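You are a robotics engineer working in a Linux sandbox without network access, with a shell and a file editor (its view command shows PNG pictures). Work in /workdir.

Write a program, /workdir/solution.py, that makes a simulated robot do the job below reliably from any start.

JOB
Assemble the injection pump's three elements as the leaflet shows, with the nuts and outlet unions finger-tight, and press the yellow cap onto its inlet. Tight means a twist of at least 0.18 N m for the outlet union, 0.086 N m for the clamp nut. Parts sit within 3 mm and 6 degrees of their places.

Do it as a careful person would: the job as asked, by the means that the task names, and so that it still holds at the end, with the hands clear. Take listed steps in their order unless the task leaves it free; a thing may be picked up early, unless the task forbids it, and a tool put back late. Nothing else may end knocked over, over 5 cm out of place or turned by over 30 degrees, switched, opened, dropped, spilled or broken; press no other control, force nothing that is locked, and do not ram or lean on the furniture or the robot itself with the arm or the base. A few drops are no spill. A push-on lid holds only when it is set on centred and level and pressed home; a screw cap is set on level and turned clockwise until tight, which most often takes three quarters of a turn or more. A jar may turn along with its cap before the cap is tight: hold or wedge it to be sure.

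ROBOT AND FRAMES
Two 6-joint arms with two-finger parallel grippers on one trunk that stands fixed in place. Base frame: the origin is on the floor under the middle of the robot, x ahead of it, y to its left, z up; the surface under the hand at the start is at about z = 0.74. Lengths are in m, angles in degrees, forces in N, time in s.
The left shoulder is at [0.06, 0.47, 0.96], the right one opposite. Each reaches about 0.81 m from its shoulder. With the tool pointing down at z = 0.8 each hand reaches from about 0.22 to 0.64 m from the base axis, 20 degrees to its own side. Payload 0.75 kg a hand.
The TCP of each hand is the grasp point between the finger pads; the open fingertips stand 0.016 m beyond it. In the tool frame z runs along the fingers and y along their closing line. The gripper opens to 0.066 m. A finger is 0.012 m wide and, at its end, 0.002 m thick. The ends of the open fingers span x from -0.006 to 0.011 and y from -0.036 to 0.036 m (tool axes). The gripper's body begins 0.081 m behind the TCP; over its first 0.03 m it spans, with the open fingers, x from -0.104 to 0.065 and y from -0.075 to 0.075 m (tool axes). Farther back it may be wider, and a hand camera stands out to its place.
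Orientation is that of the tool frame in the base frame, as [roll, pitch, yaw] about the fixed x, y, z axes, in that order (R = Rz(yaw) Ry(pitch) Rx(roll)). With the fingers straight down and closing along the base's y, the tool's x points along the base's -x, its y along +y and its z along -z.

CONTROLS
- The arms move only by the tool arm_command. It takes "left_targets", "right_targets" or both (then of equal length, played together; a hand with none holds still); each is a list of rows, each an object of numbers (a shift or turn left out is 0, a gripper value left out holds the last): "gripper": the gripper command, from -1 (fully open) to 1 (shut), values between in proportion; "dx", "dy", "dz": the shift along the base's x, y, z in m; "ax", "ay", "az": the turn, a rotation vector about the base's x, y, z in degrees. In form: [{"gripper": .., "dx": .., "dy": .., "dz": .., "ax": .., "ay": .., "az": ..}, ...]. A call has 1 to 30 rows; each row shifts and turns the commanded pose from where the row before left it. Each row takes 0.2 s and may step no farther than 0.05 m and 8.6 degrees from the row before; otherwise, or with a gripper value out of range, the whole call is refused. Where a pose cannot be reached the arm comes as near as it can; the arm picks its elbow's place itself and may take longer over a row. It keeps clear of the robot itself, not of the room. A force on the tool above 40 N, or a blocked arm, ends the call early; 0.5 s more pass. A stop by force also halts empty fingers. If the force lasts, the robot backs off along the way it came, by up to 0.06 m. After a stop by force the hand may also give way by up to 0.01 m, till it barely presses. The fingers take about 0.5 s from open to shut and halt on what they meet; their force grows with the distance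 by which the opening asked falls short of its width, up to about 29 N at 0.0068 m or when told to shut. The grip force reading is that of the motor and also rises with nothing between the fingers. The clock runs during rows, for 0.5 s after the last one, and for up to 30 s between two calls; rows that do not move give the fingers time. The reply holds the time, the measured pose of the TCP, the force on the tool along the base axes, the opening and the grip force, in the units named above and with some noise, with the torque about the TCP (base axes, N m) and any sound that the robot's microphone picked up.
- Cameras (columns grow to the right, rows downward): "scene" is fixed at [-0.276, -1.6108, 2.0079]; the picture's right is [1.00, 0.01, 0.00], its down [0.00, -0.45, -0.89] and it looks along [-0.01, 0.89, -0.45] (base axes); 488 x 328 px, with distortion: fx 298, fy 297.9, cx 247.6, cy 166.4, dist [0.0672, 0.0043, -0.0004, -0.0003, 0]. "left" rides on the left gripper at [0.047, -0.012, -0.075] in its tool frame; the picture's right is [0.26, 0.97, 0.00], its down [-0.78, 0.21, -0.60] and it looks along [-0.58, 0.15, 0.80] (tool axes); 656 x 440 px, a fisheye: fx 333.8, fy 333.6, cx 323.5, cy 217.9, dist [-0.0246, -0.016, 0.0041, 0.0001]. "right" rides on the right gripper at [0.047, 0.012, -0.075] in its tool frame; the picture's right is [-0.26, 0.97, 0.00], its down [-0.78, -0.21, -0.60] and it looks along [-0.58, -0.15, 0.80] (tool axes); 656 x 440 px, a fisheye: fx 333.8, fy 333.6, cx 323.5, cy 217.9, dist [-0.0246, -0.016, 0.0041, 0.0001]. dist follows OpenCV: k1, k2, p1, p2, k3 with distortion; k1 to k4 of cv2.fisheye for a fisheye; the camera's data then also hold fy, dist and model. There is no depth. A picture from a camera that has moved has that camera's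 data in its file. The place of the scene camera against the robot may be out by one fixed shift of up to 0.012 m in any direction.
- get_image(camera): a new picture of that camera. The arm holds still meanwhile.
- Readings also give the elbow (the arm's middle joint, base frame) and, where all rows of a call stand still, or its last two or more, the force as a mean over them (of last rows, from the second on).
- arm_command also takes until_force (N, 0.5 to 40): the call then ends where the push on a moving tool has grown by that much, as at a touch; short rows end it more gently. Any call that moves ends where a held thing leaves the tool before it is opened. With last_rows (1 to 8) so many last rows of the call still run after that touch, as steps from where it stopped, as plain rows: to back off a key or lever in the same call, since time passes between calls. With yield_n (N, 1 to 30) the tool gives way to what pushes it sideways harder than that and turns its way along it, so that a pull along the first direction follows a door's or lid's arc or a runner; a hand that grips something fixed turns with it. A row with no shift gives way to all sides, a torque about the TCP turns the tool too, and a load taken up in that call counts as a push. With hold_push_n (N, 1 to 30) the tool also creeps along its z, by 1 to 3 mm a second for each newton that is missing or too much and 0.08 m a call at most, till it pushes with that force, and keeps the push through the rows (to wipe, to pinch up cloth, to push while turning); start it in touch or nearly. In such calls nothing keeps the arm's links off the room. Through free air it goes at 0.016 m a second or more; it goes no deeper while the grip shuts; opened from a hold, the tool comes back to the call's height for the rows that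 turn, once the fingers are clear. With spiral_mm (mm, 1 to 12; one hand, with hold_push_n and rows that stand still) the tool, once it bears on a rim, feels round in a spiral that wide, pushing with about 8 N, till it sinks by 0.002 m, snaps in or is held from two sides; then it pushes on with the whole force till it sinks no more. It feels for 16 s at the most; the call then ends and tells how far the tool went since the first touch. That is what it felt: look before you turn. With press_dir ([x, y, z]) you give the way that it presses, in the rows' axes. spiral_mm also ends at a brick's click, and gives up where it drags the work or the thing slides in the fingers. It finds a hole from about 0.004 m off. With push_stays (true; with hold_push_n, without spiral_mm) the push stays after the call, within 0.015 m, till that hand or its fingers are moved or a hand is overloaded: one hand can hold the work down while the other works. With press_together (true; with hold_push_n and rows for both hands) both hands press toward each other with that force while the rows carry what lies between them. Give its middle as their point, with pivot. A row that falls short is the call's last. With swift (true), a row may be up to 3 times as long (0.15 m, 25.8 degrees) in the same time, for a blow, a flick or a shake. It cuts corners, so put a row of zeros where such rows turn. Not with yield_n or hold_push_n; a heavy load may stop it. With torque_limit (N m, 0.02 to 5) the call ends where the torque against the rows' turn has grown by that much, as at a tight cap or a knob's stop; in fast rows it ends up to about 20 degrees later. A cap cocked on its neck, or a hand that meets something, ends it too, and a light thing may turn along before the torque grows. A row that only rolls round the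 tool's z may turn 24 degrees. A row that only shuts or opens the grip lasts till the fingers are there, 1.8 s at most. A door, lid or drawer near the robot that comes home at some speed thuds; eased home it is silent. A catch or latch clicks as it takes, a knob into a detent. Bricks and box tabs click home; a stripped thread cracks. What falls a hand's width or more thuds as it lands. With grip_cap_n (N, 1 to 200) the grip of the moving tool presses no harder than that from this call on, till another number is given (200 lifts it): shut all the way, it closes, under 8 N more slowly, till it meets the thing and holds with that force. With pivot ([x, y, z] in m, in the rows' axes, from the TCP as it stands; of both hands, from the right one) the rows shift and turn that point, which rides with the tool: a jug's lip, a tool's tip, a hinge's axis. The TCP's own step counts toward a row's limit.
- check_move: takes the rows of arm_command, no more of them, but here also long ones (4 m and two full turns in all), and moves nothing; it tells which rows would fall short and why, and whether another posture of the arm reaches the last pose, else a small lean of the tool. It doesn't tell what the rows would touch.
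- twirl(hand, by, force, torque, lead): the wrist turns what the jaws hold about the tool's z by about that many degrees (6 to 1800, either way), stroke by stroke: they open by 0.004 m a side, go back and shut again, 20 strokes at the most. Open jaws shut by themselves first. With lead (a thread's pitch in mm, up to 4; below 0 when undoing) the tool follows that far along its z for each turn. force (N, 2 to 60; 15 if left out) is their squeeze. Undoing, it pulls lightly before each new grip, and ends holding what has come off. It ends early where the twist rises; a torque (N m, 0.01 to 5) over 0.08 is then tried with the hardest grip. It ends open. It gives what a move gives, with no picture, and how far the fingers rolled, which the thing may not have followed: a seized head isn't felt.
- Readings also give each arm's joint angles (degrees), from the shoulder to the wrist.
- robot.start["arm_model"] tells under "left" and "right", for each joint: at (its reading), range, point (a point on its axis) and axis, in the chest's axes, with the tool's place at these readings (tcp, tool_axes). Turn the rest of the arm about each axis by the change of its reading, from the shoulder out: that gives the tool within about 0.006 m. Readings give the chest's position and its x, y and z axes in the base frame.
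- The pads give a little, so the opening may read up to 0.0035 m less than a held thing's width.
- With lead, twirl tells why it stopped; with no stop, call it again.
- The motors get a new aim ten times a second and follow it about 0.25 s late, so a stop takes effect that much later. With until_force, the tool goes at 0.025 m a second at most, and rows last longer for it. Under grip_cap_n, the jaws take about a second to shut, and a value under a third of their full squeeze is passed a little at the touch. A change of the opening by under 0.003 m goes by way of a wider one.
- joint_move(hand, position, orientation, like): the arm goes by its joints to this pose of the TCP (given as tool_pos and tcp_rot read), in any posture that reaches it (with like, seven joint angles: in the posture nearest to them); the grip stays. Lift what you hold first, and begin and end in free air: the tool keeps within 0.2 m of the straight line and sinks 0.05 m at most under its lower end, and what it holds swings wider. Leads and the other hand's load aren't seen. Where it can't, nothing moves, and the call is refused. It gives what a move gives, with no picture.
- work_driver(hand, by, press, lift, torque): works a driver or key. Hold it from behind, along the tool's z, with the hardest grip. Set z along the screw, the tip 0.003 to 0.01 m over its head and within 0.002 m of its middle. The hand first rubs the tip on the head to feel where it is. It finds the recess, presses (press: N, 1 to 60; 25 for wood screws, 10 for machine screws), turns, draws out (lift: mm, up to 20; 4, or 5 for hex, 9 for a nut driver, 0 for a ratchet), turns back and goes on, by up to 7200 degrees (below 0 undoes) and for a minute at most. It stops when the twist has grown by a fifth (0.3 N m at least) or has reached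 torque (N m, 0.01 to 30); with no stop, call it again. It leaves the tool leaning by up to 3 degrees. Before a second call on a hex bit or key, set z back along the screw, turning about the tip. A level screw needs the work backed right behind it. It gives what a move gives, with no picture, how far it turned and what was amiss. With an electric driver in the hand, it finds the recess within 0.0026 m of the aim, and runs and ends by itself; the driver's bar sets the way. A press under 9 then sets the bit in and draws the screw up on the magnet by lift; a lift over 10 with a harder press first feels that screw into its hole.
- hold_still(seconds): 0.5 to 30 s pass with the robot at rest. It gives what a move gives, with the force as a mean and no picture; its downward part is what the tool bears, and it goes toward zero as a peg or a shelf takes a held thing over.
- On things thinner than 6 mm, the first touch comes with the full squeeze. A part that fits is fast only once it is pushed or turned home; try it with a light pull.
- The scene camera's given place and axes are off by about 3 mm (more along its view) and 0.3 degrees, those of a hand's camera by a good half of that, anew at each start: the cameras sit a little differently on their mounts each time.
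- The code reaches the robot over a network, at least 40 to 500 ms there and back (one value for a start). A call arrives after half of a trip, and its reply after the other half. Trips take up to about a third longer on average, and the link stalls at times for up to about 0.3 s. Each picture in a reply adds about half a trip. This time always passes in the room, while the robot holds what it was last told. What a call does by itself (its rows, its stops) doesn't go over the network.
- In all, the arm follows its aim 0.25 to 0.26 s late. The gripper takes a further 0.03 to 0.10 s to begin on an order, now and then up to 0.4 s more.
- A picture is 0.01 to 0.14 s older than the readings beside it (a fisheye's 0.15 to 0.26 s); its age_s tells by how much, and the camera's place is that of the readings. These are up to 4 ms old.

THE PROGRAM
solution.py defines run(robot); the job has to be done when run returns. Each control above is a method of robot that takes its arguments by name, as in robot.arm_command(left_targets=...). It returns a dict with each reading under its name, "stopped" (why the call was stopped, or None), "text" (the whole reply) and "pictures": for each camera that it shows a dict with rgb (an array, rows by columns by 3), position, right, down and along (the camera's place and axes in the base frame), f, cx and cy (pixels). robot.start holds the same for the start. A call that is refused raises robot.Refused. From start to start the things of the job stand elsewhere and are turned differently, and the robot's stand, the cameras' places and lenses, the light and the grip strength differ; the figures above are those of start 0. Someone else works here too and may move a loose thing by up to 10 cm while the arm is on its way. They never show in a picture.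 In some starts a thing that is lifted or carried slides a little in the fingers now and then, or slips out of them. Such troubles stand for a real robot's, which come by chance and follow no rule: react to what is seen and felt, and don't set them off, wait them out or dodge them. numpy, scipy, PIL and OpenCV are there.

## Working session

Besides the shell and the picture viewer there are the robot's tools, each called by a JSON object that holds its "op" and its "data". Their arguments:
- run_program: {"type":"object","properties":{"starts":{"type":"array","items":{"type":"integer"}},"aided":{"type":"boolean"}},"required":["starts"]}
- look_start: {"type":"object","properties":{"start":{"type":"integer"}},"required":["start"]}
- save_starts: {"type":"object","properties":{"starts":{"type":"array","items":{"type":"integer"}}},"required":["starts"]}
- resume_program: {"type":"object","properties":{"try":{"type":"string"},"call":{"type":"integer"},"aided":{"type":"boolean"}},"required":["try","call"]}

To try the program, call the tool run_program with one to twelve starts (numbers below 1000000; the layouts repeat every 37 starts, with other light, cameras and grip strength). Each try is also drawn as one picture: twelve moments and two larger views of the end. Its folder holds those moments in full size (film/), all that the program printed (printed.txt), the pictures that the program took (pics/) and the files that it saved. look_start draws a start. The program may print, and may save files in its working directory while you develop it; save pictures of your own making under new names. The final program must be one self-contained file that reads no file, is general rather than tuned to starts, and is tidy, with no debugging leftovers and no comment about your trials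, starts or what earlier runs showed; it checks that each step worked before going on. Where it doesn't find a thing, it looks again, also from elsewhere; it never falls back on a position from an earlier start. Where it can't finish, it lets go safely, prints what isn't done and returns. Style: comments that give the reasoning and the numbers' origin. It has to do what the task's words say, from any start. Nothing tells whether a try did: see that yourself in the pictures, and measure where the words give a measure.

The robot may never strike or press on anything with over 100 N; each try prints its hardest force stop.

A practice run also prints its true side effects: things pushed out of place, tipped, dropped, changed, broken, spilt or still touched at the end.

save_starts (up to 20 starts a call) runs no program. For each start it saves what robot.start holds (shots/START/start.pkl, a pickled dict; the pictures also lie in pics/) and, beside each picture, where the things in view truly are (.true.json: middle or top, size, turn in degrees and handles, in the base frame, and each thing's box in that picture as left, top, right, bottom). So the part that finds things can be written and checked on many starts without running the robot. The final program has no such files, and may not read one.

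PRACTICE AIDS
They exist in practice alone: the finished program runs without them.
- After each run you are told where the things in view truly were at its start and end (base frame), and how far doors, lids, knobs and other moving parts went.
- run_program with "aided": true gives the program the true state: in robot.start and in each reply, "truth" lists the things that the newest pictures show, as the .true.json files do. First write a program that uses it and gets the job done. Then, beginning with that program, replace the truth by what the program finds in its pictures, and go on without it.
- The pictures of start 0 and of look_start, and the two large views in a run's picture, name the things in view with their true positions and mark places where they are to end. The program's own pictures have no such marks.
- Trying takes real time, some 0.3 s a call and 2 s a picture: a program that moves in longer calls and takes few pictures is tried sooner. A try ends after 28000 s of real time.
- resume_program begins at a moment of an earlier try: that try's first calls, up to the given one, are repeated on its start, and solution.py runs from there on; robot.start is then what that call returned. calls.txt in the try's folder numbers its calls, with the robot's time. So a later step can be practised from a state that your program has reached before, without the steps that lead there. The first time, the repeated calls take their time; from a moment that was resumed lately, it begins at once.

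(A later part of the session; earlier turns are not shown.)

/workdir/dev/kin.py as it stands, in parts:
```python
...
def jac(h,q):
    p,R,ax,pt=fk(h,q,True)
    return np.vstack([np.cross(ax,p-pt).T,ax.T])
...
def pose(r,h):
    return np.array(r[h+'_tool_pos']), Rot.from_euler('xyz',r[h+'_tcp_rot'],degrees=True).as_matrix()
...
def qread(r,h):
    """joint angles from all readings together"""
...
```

```bash
cd /workdir; ls; ls dev runs; cat dev/kin.py dev/bot.py dev/cam.py
```

```text
dev
mont.py
pics
runs
shots
solution.py
start0
tab.py
dev:
__pycache__
bot.py
cam.py
gauge.py
gauge2.py
kfit.py
kin.py
kres.py
pba.py
pose0.pkl
pose1.pkl
sfm.py
sfm0.pkl
sfm1.log
sfm1.pkl
t1.py
t2.py
view.py
vv.py

runs:
002_start1
003_start0
004_start0
005_start0
005_start1
006_start0
006_start1
007_start0
import numpy as np
from scipy.spatial.transform import Rotation as Rot
SIDE={'left':-1.0,'right':1.0}
SH={'left':np.array([0.06,0.47,0.96]),'right':np.array([0.06,-0.47,0.96])}
TOOL=0.1997
def Rz(a):
    c,s=np.cos(a),np.sin(a); return np.array([[c,-s,0],[s,c,0],[0,0,1.]])
def Ry(a):
    c,s=np.cos(a),np.sin(a); return np.array([[c,0,s],[0,1.,0],[-s,0,c]])
def Rx(a):
    c,s=np.cos(a),np.sin(a); return np.array([[1.,0,0],[0,c,-s],[0,s,c]])
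def fk(h,q,full=False):
    s=SIDE[h]
    R1=Rz(s*q[0]); R2=R1@Ry(q[1]); e=SH[h]+R2@[0.06,0,0.3]
    R3=R2@Ry(q[2]); w=e+R3@[0,0,0.3]
    R4=R3@Rz(s*q[3]); R5=R4@Ry(q[4]); R=R5@Rz(s*q[5])
    p=w+R[:,2]*TOOL
    if full:
        ax=np.array([[0,0,s],R1[:,1],R1[:,1],s*R3[:,2],R4[:,1],s*R[:,2]])
        pt=np.array([SH[h],SH[h],e,w,w,w])
        return p,R,ax,pt
    return p,R
def jac(h,q):
    p,R,ax,pt=fk(h,q,True)
    return np.vstack([np.cross(ax,p-pt).T,ax.T])
L1=np.hypot(0.06,0.3); A1=np.arctan2(0.06,0.3); L2=0.3
def ik(h,p,R,near=None,flip=None):
    s=SIDE[h]
    w=np.asarray(p)-R[:,2]*TOOL-SH[h]
    q0=s*np.arctan2(w[1],w[0]); r=np.hypot(w[0],w[1]); d=np.hypot(r,w[2])
    c=(d*d-L1*L1-L2*L2)/(2*L1*L2)
    if abs(c)>1: return None
    b=np.arccos(c)
    q1=np.arctan2(r,w[2])-np.arctan2(L2*np.sin(b),L1+L2*np.cos(b))-A1
    q2=b+A1
    M=(Rz(s*q0)@Ry(q1+q2)).T@R
    sols=[]
    for sg in (1,-1):
        q4=sg*np.arccos(np.clip(M[2,2],-1,1))
        q3=np.arctan2(sg*M[1,2],sg*M[0,2]); q5=np.arctan2(sg*M[2,1],-sg*M[2,0])
        sols.append(np.array([q0,q1,q2,s*q3,q4,s*q5]))
    if near is None: return sols[0]
    return min(sols,key=lambda q:np.abs(q-near).sum())
def lean(az,a,roll=0):
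    """tool leaning by a deg from straight down toward azimuth az; roll 0: camera underneath"""
    return Rz(np.radians(az))@Ry(np.radians(180-a))@Rz(np.radians(roll))
def radial(h,p):
    return np.degrees(np.arctan2(p[1]-SH[h][1],p[0]-SH[h][0]))
def pose(r,h):
    return np.array(r[h+'_tool_pos']), Rot.from_euler('xyz',r[h+'_tcp_rot'],degrees=True).as_matrix()
def joints(r,h):
    return np.radians(np.array(r[h+'_joint angles'])[[0,1,3,4,5,6]])
def rv(R): return Rot.from_matrix(R).as_rotvec()
def ex(v): return Rot.from_rotvec(v).as_matrix()
def qread(r,h):
    """joint angles from all readings together"""
    q0=joints(r,h); p,R=pose(r,h); e=np.array(r[h+'_elbow']); q=q0.copy()
    for i in range(2):
        p1,R1,ax,pt=fk(h,q,True); Je=np.cross(ax,pt[2]-pt).T; Je[:,2:]=0
        J=np.vstack([np.cross(ax,p1-pt).T/1e-4,ax.T/1e-3,np.eye(6)/1e-3])
        y=np.r_[(p-p1)/1e-4,rv(R@R1.T)/1e-3,(q0-q)/1e-3]
        q=q+np.linalg.lstsq(J,y,rcond=None)[0]
    return q
import numpy as np, pickle, time
from kin import *
class Bot:
    def __init__(s,robot):
        s.robot=robot; s.r=robot.start; s.log=[('start',{}, robot.start)]
        s.cmd={h:pose(robot.start,h) for h in SIDE}
        s.t0=time.time()
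    def call(s,name,**k):
        r=getattr(s.robot,name)(**k)
        s.log.append((name,dict(k,cmd=dict(s.cmd),wall=time.time()-s.t0),r))
        if 'left_tool_pos' in r: s.r=r
        return r
    def rows(s,h,p,R,step=0.03,ang=6,n=None):
        p0,R0=s.cmd[h]
        d=np.array(p)-p0; v=np.degrees(rv(R@R0.T))
        n=n or int(max(1,np.ceil(np.linalg.norm(d)/step),np.ceil(np.linalg.norm(v)/ang)))
        s.cmd[h]=(np.array(p,float),R)
        return [dict(dx=d[0]/n,dy=d[1]/n,dz=d[2]/n,ax=v[0]/n,ay=v[1]/n,az=v[2]/n) for i in range(n)]
    def go(s,h,p,R,g=None,step=0.03,ang=6,still=0,quiet=False,**k):
        q=ik(h,p,R,joints(s.r,h))
        if q is None or q[2]<np.radians(20):
            print('unreachable',h,p); return None
        rows=s.rows(h,p,R,step,ang)+[{'dx':0}]*still
        if g is not None: rows[0]=dict(rows[0],gripper=g)
        for i in range(0,len(rows),30):
            r=s.call('arm_command',**{h+'_targets':rows[i:i+30]},**k)
        p1,R1=pose(r,h)
        if not quiet: print('go',h,np.round(p,4),'err',np.round((p1-p)*1000,1),np.round(np.degrees(rv(R1@R.T)),1),'dq',np.round(np.degrees(ik(h,p1,R1,q)-q),2),r['stopped'],r[h+'_wrist_force'])
        return r
    def grip(s,h,g,**k):
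        return s.call('arm_command',**{h+'_targets':[{'gripper':g}]},**k)
    def pic(s,cam):
        r=s.call('get_image',camera=cam); s.log[-1][1]['state']=s.r
        return r['pictures'][cam]
    def save(s):
        pickle.dump(s.log,open('log.pkl','wb'))
import numpy as np, cv2
from kin import *
K=(333.8,333.6,323.5,217.9); D=(-0.0246,-0.016,0.0041,0.0001)
def proj(X):
    x,y,z=X[...,0],X[...,1],X[...,2]
    r=np.hypot(x,y)+1e-12; t=np.arctan2(r,z); t2=t*t
    s=t*(1+t2*(D[0]+t2*(D[1]+t2*(D[2]+t2*D[3]))))/r
    return np.stack([K[0]*x*s+K[2],K[1]*y*s+K[3]],-1)
def unproj(u):
    u=np.asarray(u,float)
    x=(u[...,0]-K[2])/K[0]; y=(u[...,1]-K[3])/K[1]; d=np.hypot(x,y)+1e-12; t=d.copy()
    for i in range(8):
        t2=t*t; t=d/(1+t2*(D[0]+t2*(D[1]+t2*(D[2]+t2*D[3]))))
    s=np.sin(t)/d
    return np.stack([x*s,y*s,np.cos(t)],-1)
def campose(p):
    R=np.array([p['right'],p['down'],p['along']]).T
    U,_,V=np.linalg.svd(R)
    return np.array(p['position'],float),U@V
def ortho(img,C,R,x0,x1,y0,y1,res,z=0.74,mask=None):
    xs=np.arange(x1,x0,-res); ys=np.arange(y1,y0,-res)
    X=np.stack(list(np.meshgrid(xs,ys,indexing='ij'))+[np.full((len(xs),len(ys)),z)],-1)
    Xc=(X-C)@R
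    u=proj(Xc).astype(np.float32); u[Xc[...,2]<0.2*np.linalg.norm(Xc,axis=-1)]=-10
    o=cv2.remap(img,u[...,0],u[...,1],cv2.INTER_LINEAR)
    if mask is None: return o
    return o,cv2.remap(mask,u[...,0],u[...,1],cv2.INTER_NEAREST)
```

View /workdir/start0/pics/000_scene.png

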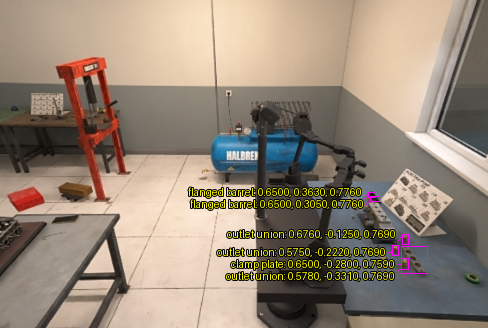

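```bash
cd /workdir; cat dev/view.py dev/vv.py mont.py; cat solution.py | head -60; ls runs/005_start0/pics | head -80; cat shots/0/pics/000_left.true.json | head -60; ls shots/0/pics
```

```text
import sys,cv2,numpy as np,pickle,glob
sys.path.insert(0,'/workdir')
from mont import mont
def pics(run):
    log=pickle.load(open(glob.glob(f'/workdir/runs/{run}*/log.pkl')[0],'rb'))
    out=[]
    for n,k,r in log:
        if n=='get_image':
            out.append((k['camera'],r['pictures'][k['camera']],k.get('state'),r.get('truth')))
    return out
def bgr(p,rot=True):
    im=np.ascontiguousarray(p['rgb'][:,:,::-1])
    return cv2.rotate(im,cv2.ROTATE_180) if rot else im
if __name__=='__main__':
    P=pics(sys.argv[1]); idx=eval(sys.argv[2]); cols=int(sys.argv[3]); sc=float(sys.argv[4])
    ims=[]
    for i in idx:
        if i>=len(P): continue
        im=bgr(P[i][1])
        if len(sys.argv)>5:
            x0,y0,x1,y1=eval(sys.argv[5]); im=im[y0:y1,x0:x1].copy()
        im=cv2.resize(im,None,fx=sc,fy=sc,interpolation=cv2.INTER_CUBIC)
        cv2.putText(im,str(i),(3,18),0,0.7,(0,255,255),2); ims.append(im)
    print(len(P)); mont(ims,'/workdir/pics/m1.png',cols,1)
import sys; sys.path.insert(0,'/workdir/dev')
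from cam import *
from mont import mont
def vview(rgb,C,R,c,w,z0,z1,ppm=8,gain=1.0,grid=True):
    """picture resampled on the upright plane through c that faces the camera; mm ticks"""
    c=np.array(c,float); d=c-C; d[2]=0; d/=np.linalg.norm(d); r=np.array([d[1],-d[0],0])
    xs=np.arange(-w/2,w/2,1/ppm); zs=np.arange(z1,z0,-1/ppm)
    X=c+xs[None,:,None]*r/1000+zs[:,None,None]*np.array([0,0,1])/1000
    u=proj((X-C)@R).astype(np.float32)
    o=cv2.remap(np.ascontiguousarray(rgb[:,:,::-1]),u[...,0],u[...,1],cv2.INTER_CUBIC)
    o=(255*(o/255.)**(1/gain)).astype(np.uint8)
    for z in range(int(np.ceil(z0/5))*5,int(z1),5):
        y=int((z1-z)*ppm); cv2.line(o,(0,y),(8,y),(0,0,255)); cv2.putText(o,str(z),(10,y+4),0,0.35,(0,0,255))
        if grid:
            for x in range(-int(w/10)*5,int(w/2),5): cv2.circle(o,(int((x+w/2)*ppm),y),0 if x else 1,(0,0,255),-1)
    for x in range(-int(w/10)*5,int(w/2),5): cv2.putText(o,str(x),(int((x+w/2)*ppm)-6,10),0,0.35,(0,0,255))
    el=np.degrees(np.arcsin((C[2]-c[2])/np.linalg.norm(C-c)))
    cv2.putText(o,'el%.0f az%.0f d%.0f'%(el,np.degrees(np.arctan2(d[1],d[0])),1000*np.linalg.norm(C-c)),(30,o.shape[0]-5),0,0.4,(0,255,255))
    return o
def hview(rgb,C,R,c,wx,wy,ppm=8,gain=1.0,step=5,yaw=0):
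    """picture resampled on the level plane through c; up = +x, left = +y"""
    xs=np.arange(wx/2,-wx/2,-1/ppm); ys=np.arange(wy/2,-wy/2,-1/ppm); Q=Rz(np.radians(yaw))
    X=np.array(c)+xs[:,None,None]*Q[:,0]/1000+ys[None,:,None]*Q[:,1]/1000
    u=proj((X-C)@R).astype(np.float32)
    o=cv2.remap(np.ascontiguousarray(rgb[:,:,::-1]),u[...,0],u[...,1],cv2.INTER_CUBIC)
    o=(255*(o/255.)**(1/gain)).astype(np.uint8)
    for x in range(-int(wx/2/step)*step,int(wx/2),step):
        v=int((wx/2-x)*ppm); cv2.putText(o,str(x),(2,v+4),0,0.35,(0,0,255))
        for y in range(-int(wy/2/step)*step,int(wy/2),step): cv2.circle(o,(int((wy/2-y)*ppm),v),0 if x and y else 1,(0,0,255),-1)
    for y in range(-int(wy/2/step)*step,int(wy/2),step): cv2.putText(o,str(y),(int((wy/2-y)*ppm)-6,10),0,0.35,(0,0,255))
    return o
def best(P,M,T,c,el0,el1,n=1,h=0.02,ok=None):
    out=[]
    for i,p in enumerate(P):
        if ok is not None and not ok[i]: continue
        C,R=T[i]; c=np.array(c,float); d=np.linalg.norm(C-c); el=np.degrees(np.arcsin((C[2]-c[2])/d))
        Xc=(c+np.array([[0,0,0],[0,0,h],[0.01,0,h],[0,0.01,h],[0,-0.01,h]])-C)@R; u=proj(Xc).round().astype(int)
        if el0<el<el1 and (u>5).all() and (u<[650,435]).all() and M[p[0]][u[:,1],u[:,0]].all(): out.append((d,i))
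    return [i for d,i in sorted(out)[:n]]
import sys,cv2,numpy as np
def mont(files,out,cols=3,scale=1.0):
    ims=[cv2.imread(f) if isinstance(f,str) else f for f in files]
    ims=[cv2.resize(i,None,fx=scale,fy=scale,interpolation=cv2.INTER_CUBIC if scale>1 else cv2.INTER_AREA) for i in ims]
    h=max(i.shape[0] for i in ims); w=max(i.shape[1] for i in ims)
    rows=(len(ims)+cols-1)//cols
    M=np.zeros((rows*h,cols*w,3),np.uint8)
    for k,i in enumerate(ims):
        M[(k//cols)*h:(k//cols)*h+i.shape[0],(k%cols)*w:(k%cols)*w+i.shape[1]]=i
    cv2.imwrite(out,M)
if __name__=='__main__':
    mont(sys.argv[4:],sys.argv[1],int(sys.argv[2]),float(sys.argv[3]))
import sys; sys.path.insert(0,'/workdir/dev')
from bot import *
def run(robot):
    b=Bot(robot); h='left'; out=[]
    def c(tag,name='arm_command',**k):
        try: r=b.call(name,**k); out.append((tag,r))
        except robot.Refused as e: print(tag,'refused',e)
    try:
        b.go('right',[0.35,-0.35,1.05],lean(0,0))
        b.go(h,[0.45,0.15,1.02],lean(-40,20))
        p=[0.565,0.05,0.99]; R=lean(-40,45); b.go(h,p,R)
        for i in range(10): c('zero',left_targets=[{'dx':0}])
        for i in range(10): c('tiny',left_targets=[{'dx':1e-5}])
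        for i in range(10): c('zero5',left_targets=[{'dx':0}]*5)
        for i in range(10): c('tiny5',left_targets=[{'dx':1e-5}]*5)
        for i in range(8): c('grip',left_targets=[{'gripper':0.5*(i%2)}])
        for i in range(6): c('other',right_targets=[{'dx':0.002}])
        for i in range(14): c('down1',left_targets=[{'dz':-0.001}])
        for i in range(14): c('down1uf',left_targets=[{'dz':-0.001}],until_force=20)
        for i in range(14): c('down1yield',left_targets=[{'dz':-0.001}],yield_n=25)
        for i in range(14): c('down1x4',left_targets=[{'dz':-0.00025}]*4)
        for i in range(8): c('jm','joint_move',hand='left',position=p,orientation=list(Rot.from_matrix(R).as_euler('xyz',degrees=True)))
        for i in range(6): c('zero',left_targets=[{'dx':0}])
    finally:
        pickle.dump(out,open('out.pkl','wb')); print('wall',time.time()-b.t0)
000_left.json
000_left.png
000_right.json
000_right.png
000_scene.json
000_scene.png
004_left.json
004_left.png
006_left.json
006_left.png
009_left.json
009_left.png
011_left.json
011_left.png
014_left.json
014_left.png
016_left.json
016_left.png
019_left.json
019_left.png
021_left.json
021_left.png
024_left.json
024_left.png
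026_left.json
026_left.png
029_left.json
029_left.png
031_left.json
031_left.png
034_left.json
034_left.png
036_left.json
036_left.png
039_left.json
039_left.png
041_left.json
041_left.png
044_left.json
044_left.png
046_left.json
046_left.png
049_left.json
049_left.png
051_left.json
051_left.png
053_left.json
053_left.png
056_left.json
056_left.png
059_left.json
059_left.png
061_left.json
061_left.png
063_left.json
063_left.png
066_left.json
066_left.png
068_left.json
068_left.png
071_left.json
071_left.png
073_left.json
073_left.png
075_left.json
075_left.png
078_left.json
078_left.png
080_left.json
080_left.png
083_left.json
083_left.png
087_right.json
087_right.png
089_right.json
089_right.png
092_right.json
092_right.png
094_right.json
094_right.png
{"time_s": 0.0, "things": [{"name": "flanged barrel", "centre": [0.65, 0.363, 0.776], "size": [0.032, 0.057, 0.06], "yaw": -90.0, "tilt": 0, "foot_top_z": [0.746, 0.806], "box": [381, 258, 408, 292]}, {"name": "valve seat", "centre": [0.453, 0.29, 0.751], "size": [0.022, 0.022, 0.022], "yaw": -72.0, "tilt": 0, "foot_top_z": [0.74, 0.762], "box": [376, 118, 397, 140]}, {"name": "delivery valve", "centre": [0.495, 0.353, 0.759], "size": [0.012, 0.012, 0.027], "yaw": -90.0, "tilt": 0, "foot_top_z": [0.746, 0.773], "box": [421, 171, 432, 181]}, {"name": "delivery spring", "centre": [0.498, -0.182, 0.755], "size": [0.012, 0.012, 0.018], "yaw": -103.0, "tilt": 0, "foot_top_z": [0.746, 0.764], "box": [30, 115, 43, 130]}, {"name": "flanged barrel", "centre": [0.65, 0.305, 0.776], "size": [0.032, 0.057, 0.06], "yaw": -90.0, "tilt": 0, "foot_top_z": [0.746, 0.806], "box": [344, 255, 369, 288]}, {"name": "valve seat", "centre": [0.529, 0.255, 0.751], "size": [0.022, 0.022, 0.022], "yaw": -97.0, "tilt": 0, "foot_top_z": [0.74, 0.762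], "box": [332, 168, 350, 190]}, {"name": "delivery valve", "centre": [0.495, 0.295, 0.759], "size": [0.012, 0.012, 0.027], "yaw": -90.0, "tilt": 0, "foot_top_z": [0.746, 0.773], "box": [378, 161, 388, 174]}, {"name": "delivery spring", "centre": [0.495, -0.239, 0.755], "size": [0.012, 0.012, 0.018], "yaw": -89.0, "tilt": 0, "foot_top_z": [0.746, 0.764], "box": [7, 113, 20, 127]}, {"name": "flanged barrel", "centre": [0.65, 0.247, 0.776], "size": [0.032, 0.057, 0.06], "yaw": -90.0, "tilt": 0, "foot_top_z": [0.746, 0.806], "box": [303, 249, 326, 284]}, {"name": "valve seat", "centre": [0.443, 0.117, 0.751], "size": [0.022, 0.022, 0.022], "yaw": -79.0, "tilt": 0, "foot_top_z": [0.74, 0.762], "box": [227, 81, 249, 105]}, {"name": "delivery valve", "centre": [0.495, 0.237, 0.759], "size": [0.012, 0.012, 0.027], "yaw": -90.0, "tilt": 0, "foot_top_z": [0.746, 0.773], "box": [329, 152, 340, 165]}, {"name": "delivery spring", "centre": [0.503, -0.289, 0.755], "size": [0.012, 0.012, 0.018], "yaw": -84.0, "tilt": 0, "foot_top_z": [0.746, 0.764], "box": [-8, 117, 4, 131]}, {"name": "clamp plate", "centre": [0.65, -0.28, 0.759], "size": [0.204, 0.044, 0.006], "yaw": -90.0, "tilt": 0, "foot_top_z": [0.756, 0.762]}, {"name": "outlet union", "centre": [0.676, -0.125, 0.769], "size": [0.03, 0.026, 0.058], "yaw": -80.0, "tilt": 0, "foot_top_z": [0.74, 0.798]}, {"name": "outlet union", "centre": [0.575, -0.222, 0.769], "size": [0.03, 0.026, 0.058], "yaw": -90.0, "tilt": 0, "foot_top_z": [0.74, 0.798]}, {"name": "outlet union", "centre": [0.578, -0.331, 0.769], "size": [0.03, 0.026, 0.058], "yaw": -101.0, "tilt": 0, "foot_top_z": [0.74, 0.798], "box": [-22, 151, 1, 177]}]}000_left.json
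000_left.png
000_left.true.json
000_right.json
000_right.png
000_right.true.json
000_scene.json
000_scene.png
000_scene.true.json
```

View /workdir/shots/0/pics/000_left.png

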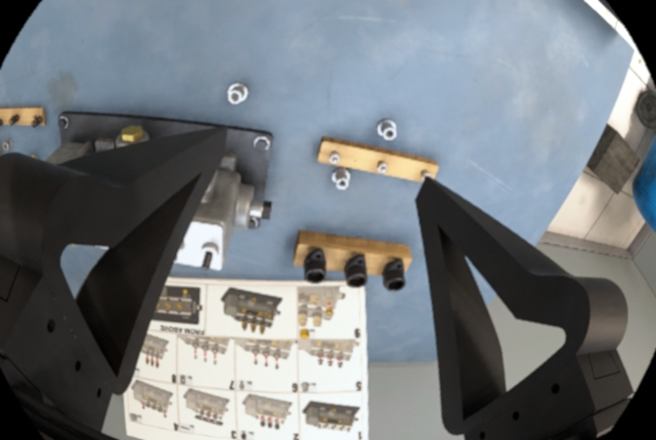

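View /workdir/shots/0/pics/000_right.png

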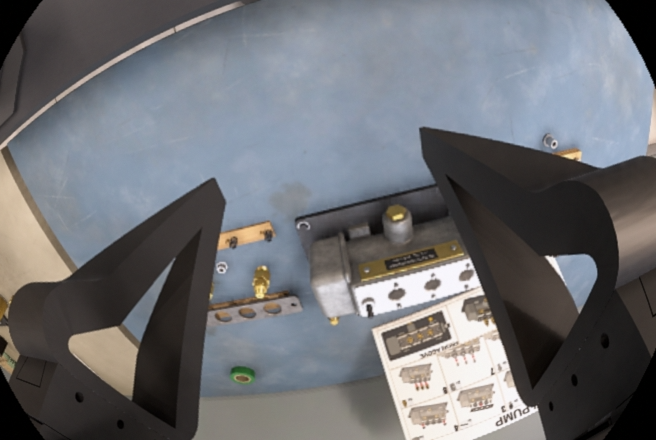

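```bash
cd /workdir; cat > dev/t3.py <<'E'
import pickle,numpy as np
from kin import *
np.set_printoptions(precision=2,suppress=True,linewidth=170)
o=pickle.load(open('/workdir/runs/007_start0/out.pkl','rb'))
q0=None
for tag,r in o:
    q=np.degrees(qread(r,'left')); p,R=pose(r,'left')
    if q0 is not None and tag in('down1','down1x4','jm','zero'): print('%-9s'%tag,'%.1f'%r['t'],'dq',q-q0,'dp',(p-p0)*1000,'F',np.array(r['left_wrist_force']),np.array(r['left_torque']))
    q0=q;p0=p
print(q, np.degrees(np.linalg.solve(jac('left',np.radians(q)),[0,0,-0.001,0,0,0])))
print(o[-7][1]['text'])
E
cd dev; python3 t3.py; python3 -c "
import pickle;s=pickle.load(open('/workdir/shots/0/start.pkl','rb'));print(s.keys());print(s['text'][:1500])"
```

```text
zero      9.3 dq [ 0.01  0.03 -0.08  0.    0.02  0.  ] dp [ 0.1 -0.2  0.2] F [-8.8  8.2 -0.9] [0.22 0.08 0.  ]
zero      10.3 dq [-0.    0.01 -0.03  0.   -0.04 -0.  ] dp [ 0.2 -0.1  0.2] F [-8.3  7.1 -0.1] [ 0.15  0.14 -0.04]
zero      11.4 dq [ 0.01  0.03 -0.07  0.    0.02  0.  ] dp [ 0.1 -0.2  0.1] F [-8.5  6.4 -0.6] [ 0.14  0.12 -0.03]
zero      12.4 dq [-0.   -0.01 -0.    0.    0.    0.  ] dp [0.  0.  0.1] F [-7.7  5.6 -0.6] [0.17 0.08 0.03]
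zero      13.5 dq [ 0.    0.01 -0.01  0.   -0.04 -0.  ] dp [ 0.1 -0.1  0.1] F [-6.3  6.1  0.5] [ 0.14  0.1  -0.02]
zero      14.5 dq [ 0.    0.04 -0.08 -0.    0.03  0.  ] dp [ 0.1 -0.1  0.1] F [-7.3  5.2  0.3] [ 0.18  0.07 -0.03]
zero      15.5 dq [ 0.    0.02 -0.02  0.   -0.01  0.  ] dp [ 0.1 -0.1  0. ] F [-6.1  5.2 -0.2] [0.15 0.11 0.02]
zero      16.6 dq [ 0.01  0.   -0.01  0.   -0.    0.  ] dp [ 0.  -0.1  0.1] F [-5.1  5.3 -0.4] [ 0.13  0.12 -0.01]
zero      17.6 dq [-0.    0.02 -0.02  0.03 -0.01 -0.01] dp [ 0.1 -0.1  0. ] F [-5.8  4.   0.1] [0.13 0.08 0.02]
down1     81.8 dq [0. 0. 0. 0. 0. 0.] dp [0. 0. 0.] F [-3.   2.  -0.6] [-0.01 -0.04 -0.01]
down1     82.9 dq [0. 0. 0. 0. 0. 0.] dp [0. 0. 0.] F [-0.1  1.3  1.6] [ 0.06  0.11 -0.01]
down1     83.9 dq [-0.01 -0.02  0.34 -0.   -0.35 -0.01] dp [-0.1  0.3 -1.5] F [ 6.1 -4.7  3. ] [ 0.15  0.2  -0.01]
down1     84.9 dq [ 0.01 -0.    0.13  0.   -0.14  0.  ] dp [-0.1 -0.1 -0.6] F [ 5.1 -4.3  2.6] [ 0.1   0.2  -0.02]
down1     86.0 dq [ 0.01  0.01  0.02  0.   -0.2  -0.  ] dp [ 0.3 -0.3  0.2] F [ 5.3 -4.5  3.9] [ 0.13  0.18 -0.01]
down1     87.0 dq [ 0.01 -0.01  0.09  0.   -0.09  0.  ] dp [-0.1  0.  -0.3] F [ 4.9 -3.5  3.3] [ 0.13  0.19 -0.04]
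down1     88.0 dq [ 0.    0.01  0.01  0.   -0.07  0.  ] dp [ 0.1 -0.1  0. ] F [ 3.6 -2.2  2.2] [ 0.1   0.21 -0.02]
down1     89.0 dq [-0.01  0.04  0.02 -0.   -0.12 -0.01] dp [ 0.3  0.  -0.3] F [ 3.7 -2.7  2.2] [ 0.16  0.23 -0.01]
down1     90.1 dq [ 0.01 -0.02  0.29  0.   -0.22 -0.  ] dp [-0.4  0.2 -1.4] F [ 4.8 -4.1  3. ] [ 0.2   0.16 -0.02]
down1     91.2 dq [ 0.    0.01  0.34  0.   -0.31 -0.  ] dp [-0.2  0.2 -1.9] F [ 4.2 -3.9  3.6] [ 0.18  0.16 -0.01]
down1     92.2 dq [-0.    0.    0.03 -0.    0.   -0.  ] dp [-0.1  0.1 -0.3] F [-1.1  0.4  2.4] [ 0.18  0.16 -0.03]
down1     93.4 dq [ 0.02  0.01  0.24  0.   -0.37  0.  ] dp [-0.1 -0.2 -1.1] F [ 3.2 -3.2  3.6] [ 0.18  0.18 -0.03]
down1     94.4 dq [ 0.    0.04 -0.03  0.   -0.01  0.  ] dp [ 0.1 -0.1 -0.2] F [-1.8  1.8  2. ] [ 0.09  0.06 -0.02]
down1     95.5 dq [ 0.    0.01  0.03  0.   -0.1  -0.  ] dp [ 0.1 -0.1 -0.1] F [-0.5 -0.7  3.1] [ 0.2   0.18 -0.01]
down1x4   126.2 dq [ 0.01 -0.03  0.35  0.   -0.15 -0.  ] dp [-0.8  0.6 -1.9] F [-0.3  0.1  3.2] [ 0.14  0.19 -0.01]
down1x4   128.0 dq [ 0.01  0.04 -0.    0.   -0.02  0.  ] dp [ 0.  -0.1 -0.4] F [ 0.8 -0.6  3.5] [ 0.17  0.17 -0.02]
down1x4   129.6 dq [ 0.    0.02  0.08  0.   -0.11 -0.  ] dp [ 0.   0.  -0.5] F [0.8 1.4 2.7] [ 0.15  0.16 -0.02]
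down1x4   131.3 dq [ 0.01  0.2   0.01  0.   -0.1   0.  ] dp [ 0.  -0.2 -2.2] F [-2.9  1.6  2.3] [ 0.19  0.15 -0.02]
down1x4   132.9 dq [-0.    0.03  0.02  0.   -0.18 -0.  ] dp [ 0.3 -0.2  0. ] F [ 1.4 -0.6  3.2] [0.15 0.19 0.02]
down1x4   134.5 dq [-0.01  0.02  0.06 -0.   -0.03 -0.  ] dp [-0.1  0.2 -0.6] F [1.3 0.4 3.1] [0.17 0.16 0.01]
down1x4   136.2 dq [-0.    0.02  0.2   0.06 -0.31 -0.03] dp [ 0.  0. -1.] F [ 2.8 -2.8  3.7] [0.21 0.14 0.01]
down1x4   137.8 dq [-0.    0.02  0.14  0.09 -0.17 -0.09] dp [-0.2  0.  -0.9] F [ 2.1 -2.6  3.6] [ 0.18  0.2  -0.02]
down1x4   139.4 dq [-0.    0.    0.09 -0.   -0.07 -0.  ] dp [-0.1  0.1 -0.5] F [-1.1  1.2  2.7] [ 0.03  0.15 -0.01]
down1x4   141.1 dq [ 0.02  0.16 -0.01 -0.06 -0.02  0.03] dp [-0.1 -0.1 -1.8] F [-3.1  2.3  2.4] [ 0.17  0.15 -0.02]
down1x4   142.7 dq [-0.02  0.06 -0.02 -0.09 -0.03  0.08] dp [ 0.4  0.2 -0.5] F [-1.8  1.3  2.6] [0.13 0.23 0.01]
down1x4   144.3 dq [ 0.    0.03  0.02  0.   -0.16 -0.  ] dp [ 0.2 -0.2  0. ] F [ 1.2 -2.2  2.4] [ 0.14  0.17 -0.02]
down1x4   146.0 dq [ 0.    0.01  0.06  0.09 -0.15 -0.09] dp [ 0.  -0.2 -0.3] F [ 3.  -2.3  3.2] [ 0.21  0.17 -0.04]
down1x4   147.6 dq [ 0.03  0.    0.17  0.01 -0.26  0.01] dp [-0.3 -0.2 -0.7] F [ 2.4 -2.2  4. ] [0.22 0.16 0.02]
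jm        148.8 dq [ 0.14 -0.52 -4.43 -2.31  8.    2.1 ] dp [-1.3  3.6 19.8] F [ 1.1  0.3 -5. ] [-0.16 -0.14 -0.02]
jm        149.8 dq [ 0.04 -0.06 -0.07 -0.09  0.11  0.1 ] dp [-0.2 -0.2  0.9] F [ 0.9  0.8 -5. ] [-0.19 -0.17  0.  ]
jm        150.9 dq [ 0.03 -0.01 -0.08  0.    0.01 -0.03] dp [ 0.  -0.4  0.7] F [ 1.2 -0.4 -4.4] [-0.21 -0.16 -0.02]
jm        151.9 dq [ 0.   -0.01 -0.06  0.   -0.    0.  ] dp [ 0.2 -0.2  0.6] F [ 2.2 -0.4 -5.5] [-0.18 -0.14  0.01]
jm        152.9 dq [ 0.   -0.04 -0.02 -0.03  0.03  0.01] dp [0.  0.  0.5] F [ 1.3 -0.2 -4.6] [-0.17 -0.17  0.  ]
jm        154.0 dq [-0.02 -0.02 -0.07 -0.    0.05 -0.01] dp [0.2 0.1 0.7] F [ 1.5 -1.2 -3.9] [-0.14 -0.12  0.04]
jm        155.0 dq [ 0.01 -0.03 -0.01  0.   -0.02  0.  ] dp [ 0.  -0.1  0.5] F [ 2.2 -1.3 -4.8] [-0.17 -0.09 -0.02]
jm        156.1 dq [-0.01 -0.05 -0.01 -0.    0.03 -0.  ] dp [0.  0.1 0.6] F [ 1.7 -1.7 -3.4] [-0.16 -0.12 -0.02]
zero      157.1 dq [ 0.   -0.01 -0.04  0.   -0.    0.  ] dp [ 0.1 -0.1  0.4] F [ 2.5 -1.9 -3.7] [-0.14 -0.11  0.02]
zero      158.1 dq [ 0.   -0.01 -0.03  0.   -0.    0.  ] dp [ 0.1 -0.1  0.3] F [ 2.1 -0.8 -3.3] [-0.14 -0.11 -0.03]
zero      159.2 dq [ 0.01 -0.03 -0.01  0.   -0.02  0.  ] dp [ 0.  -0.1  0.4] F [ 3.3 -0.5 -2.9] [-0.13 -0.09 -0.02]
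zero      160.2 dq [ 0.02 -0.02 -0.03  0.    0.01  0.01] dp [-0.1 -0.3  0.5] F [ 2.4 -2.8 -3.1] [-0.07 -0.07  0.03]
zero      161.2 dq [-0.   -0.02 -0.03 -0.    0.04  0.  ] dp [0.  0.  0.4] F [ 1.8 -2.  -2.7] [-0.11 -0.07  0.03]
zero      162.2 dq [ 0.03 -0.07  0.04  0.    0.01  0.01] dp [-0.4 -0.1  0.5] F [ 2.6 -1.5 -3.1] [-0.1  -0.05  0.  ]
[39.56 36.02 64.71  0.5  36.65 -0.68] [ 0.    0.04  0.12  0.   -0.16 -0.  ]
t: 156.1
left_tool_pos: [0.5644, 0.0529, 0.962]
left_tcp_rot: [180.0, 42.4, 140.1]
left_wrist_force: [1.7, -1.7, -3.4]
left_torque: [-0.16, -0.12, -0.02]
left_grip_width: 0.0168
left_gripper_force: 0.2
left_joint angles: [39.5, 36.3, 0.0, 64.8, 0.5, 36.6, -0.7]
left_elbow: [0.2321, 0.3263, 1.1691]
right_tool_pos: [0.3594, -0.3504, 1.0532]
right_tcp_rot: [179.5, -0.2, 179.8]
right_wrist_force: [-0.2, 0.6, 0.1]
right_torque: [-0.02, -0.01, 0.02]
right_grip_width: 0.0658
right_gripper_force: 0.0
right_joint angles: [21.5, -6.9, 0.0, 99.3, 0.5, 87.7, 21.6]
right_elbow: [0.0824, -0.4634, 1.2642]
chest position: [0.0, -0.0001, 0.9598]
chest axes: [[1.0, 0.0, 0.0], [0.0, 1.0, 0.0], [0.0, 0.0, 1.0]]
dict_keys(['stopped', 'text', 't', 'left_tool_pos', 'left_tcp_rot', 'left_wrist_force', 'left_torque', 'left_grip_width', 'left_gripper_force', 'left_joint angles', 'left_elbow', 'right_tool_pos', 'right_tcp_rot', 'right_wrist_force', 'right_torque', 'right_grip_width', 'right_gripper_force', 'right_joint angles', 'right_elbow', 'chest position', 'chest axes', 'pictures', 'arm_model'])
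t: 0.0
left_tool_pos: [0.3735, 0.1862, 1.0184]
left_tcp_rot: [179.3, -0.7, 179.8]
left_wrist_force: [0.4, 0.0, -0.1]
left_torque: [-0.04, -0.02, 0.03]
left_grip_width: 0.0658
left_gripper_force: 0.2
left_joint angles: [42.2, 13.3, 0.0, 80.5, 0.0, 87.2, 42.0]
left_elbow: [0.1561, 0.3859, 1.2381]
right_tool_pos: [0.28, -0.0695, 1.0722]
right_tcp_rot: [-179.2, -0.4, -179.7]
right_wrist_force: [-1.0, -0.8, -0.6]
right_torque: [0.04, -0.02, -0.02]
right_grip_width: 0.0658
right_gripper_force: 0.1
right_joint angles: [61.3, 21.4, 0.0, 58.2, 0.0, 101.3, 60.9]
right_elbow: [0.1384, -0.3239, 1.2151]
chest position: [0.0, -0.0001, 0.9598]
chest axes: [[1.0, 0.0, 0.0], [0.0, 1.0, 0.0], [0.0, 0.0, 1.0]]
```

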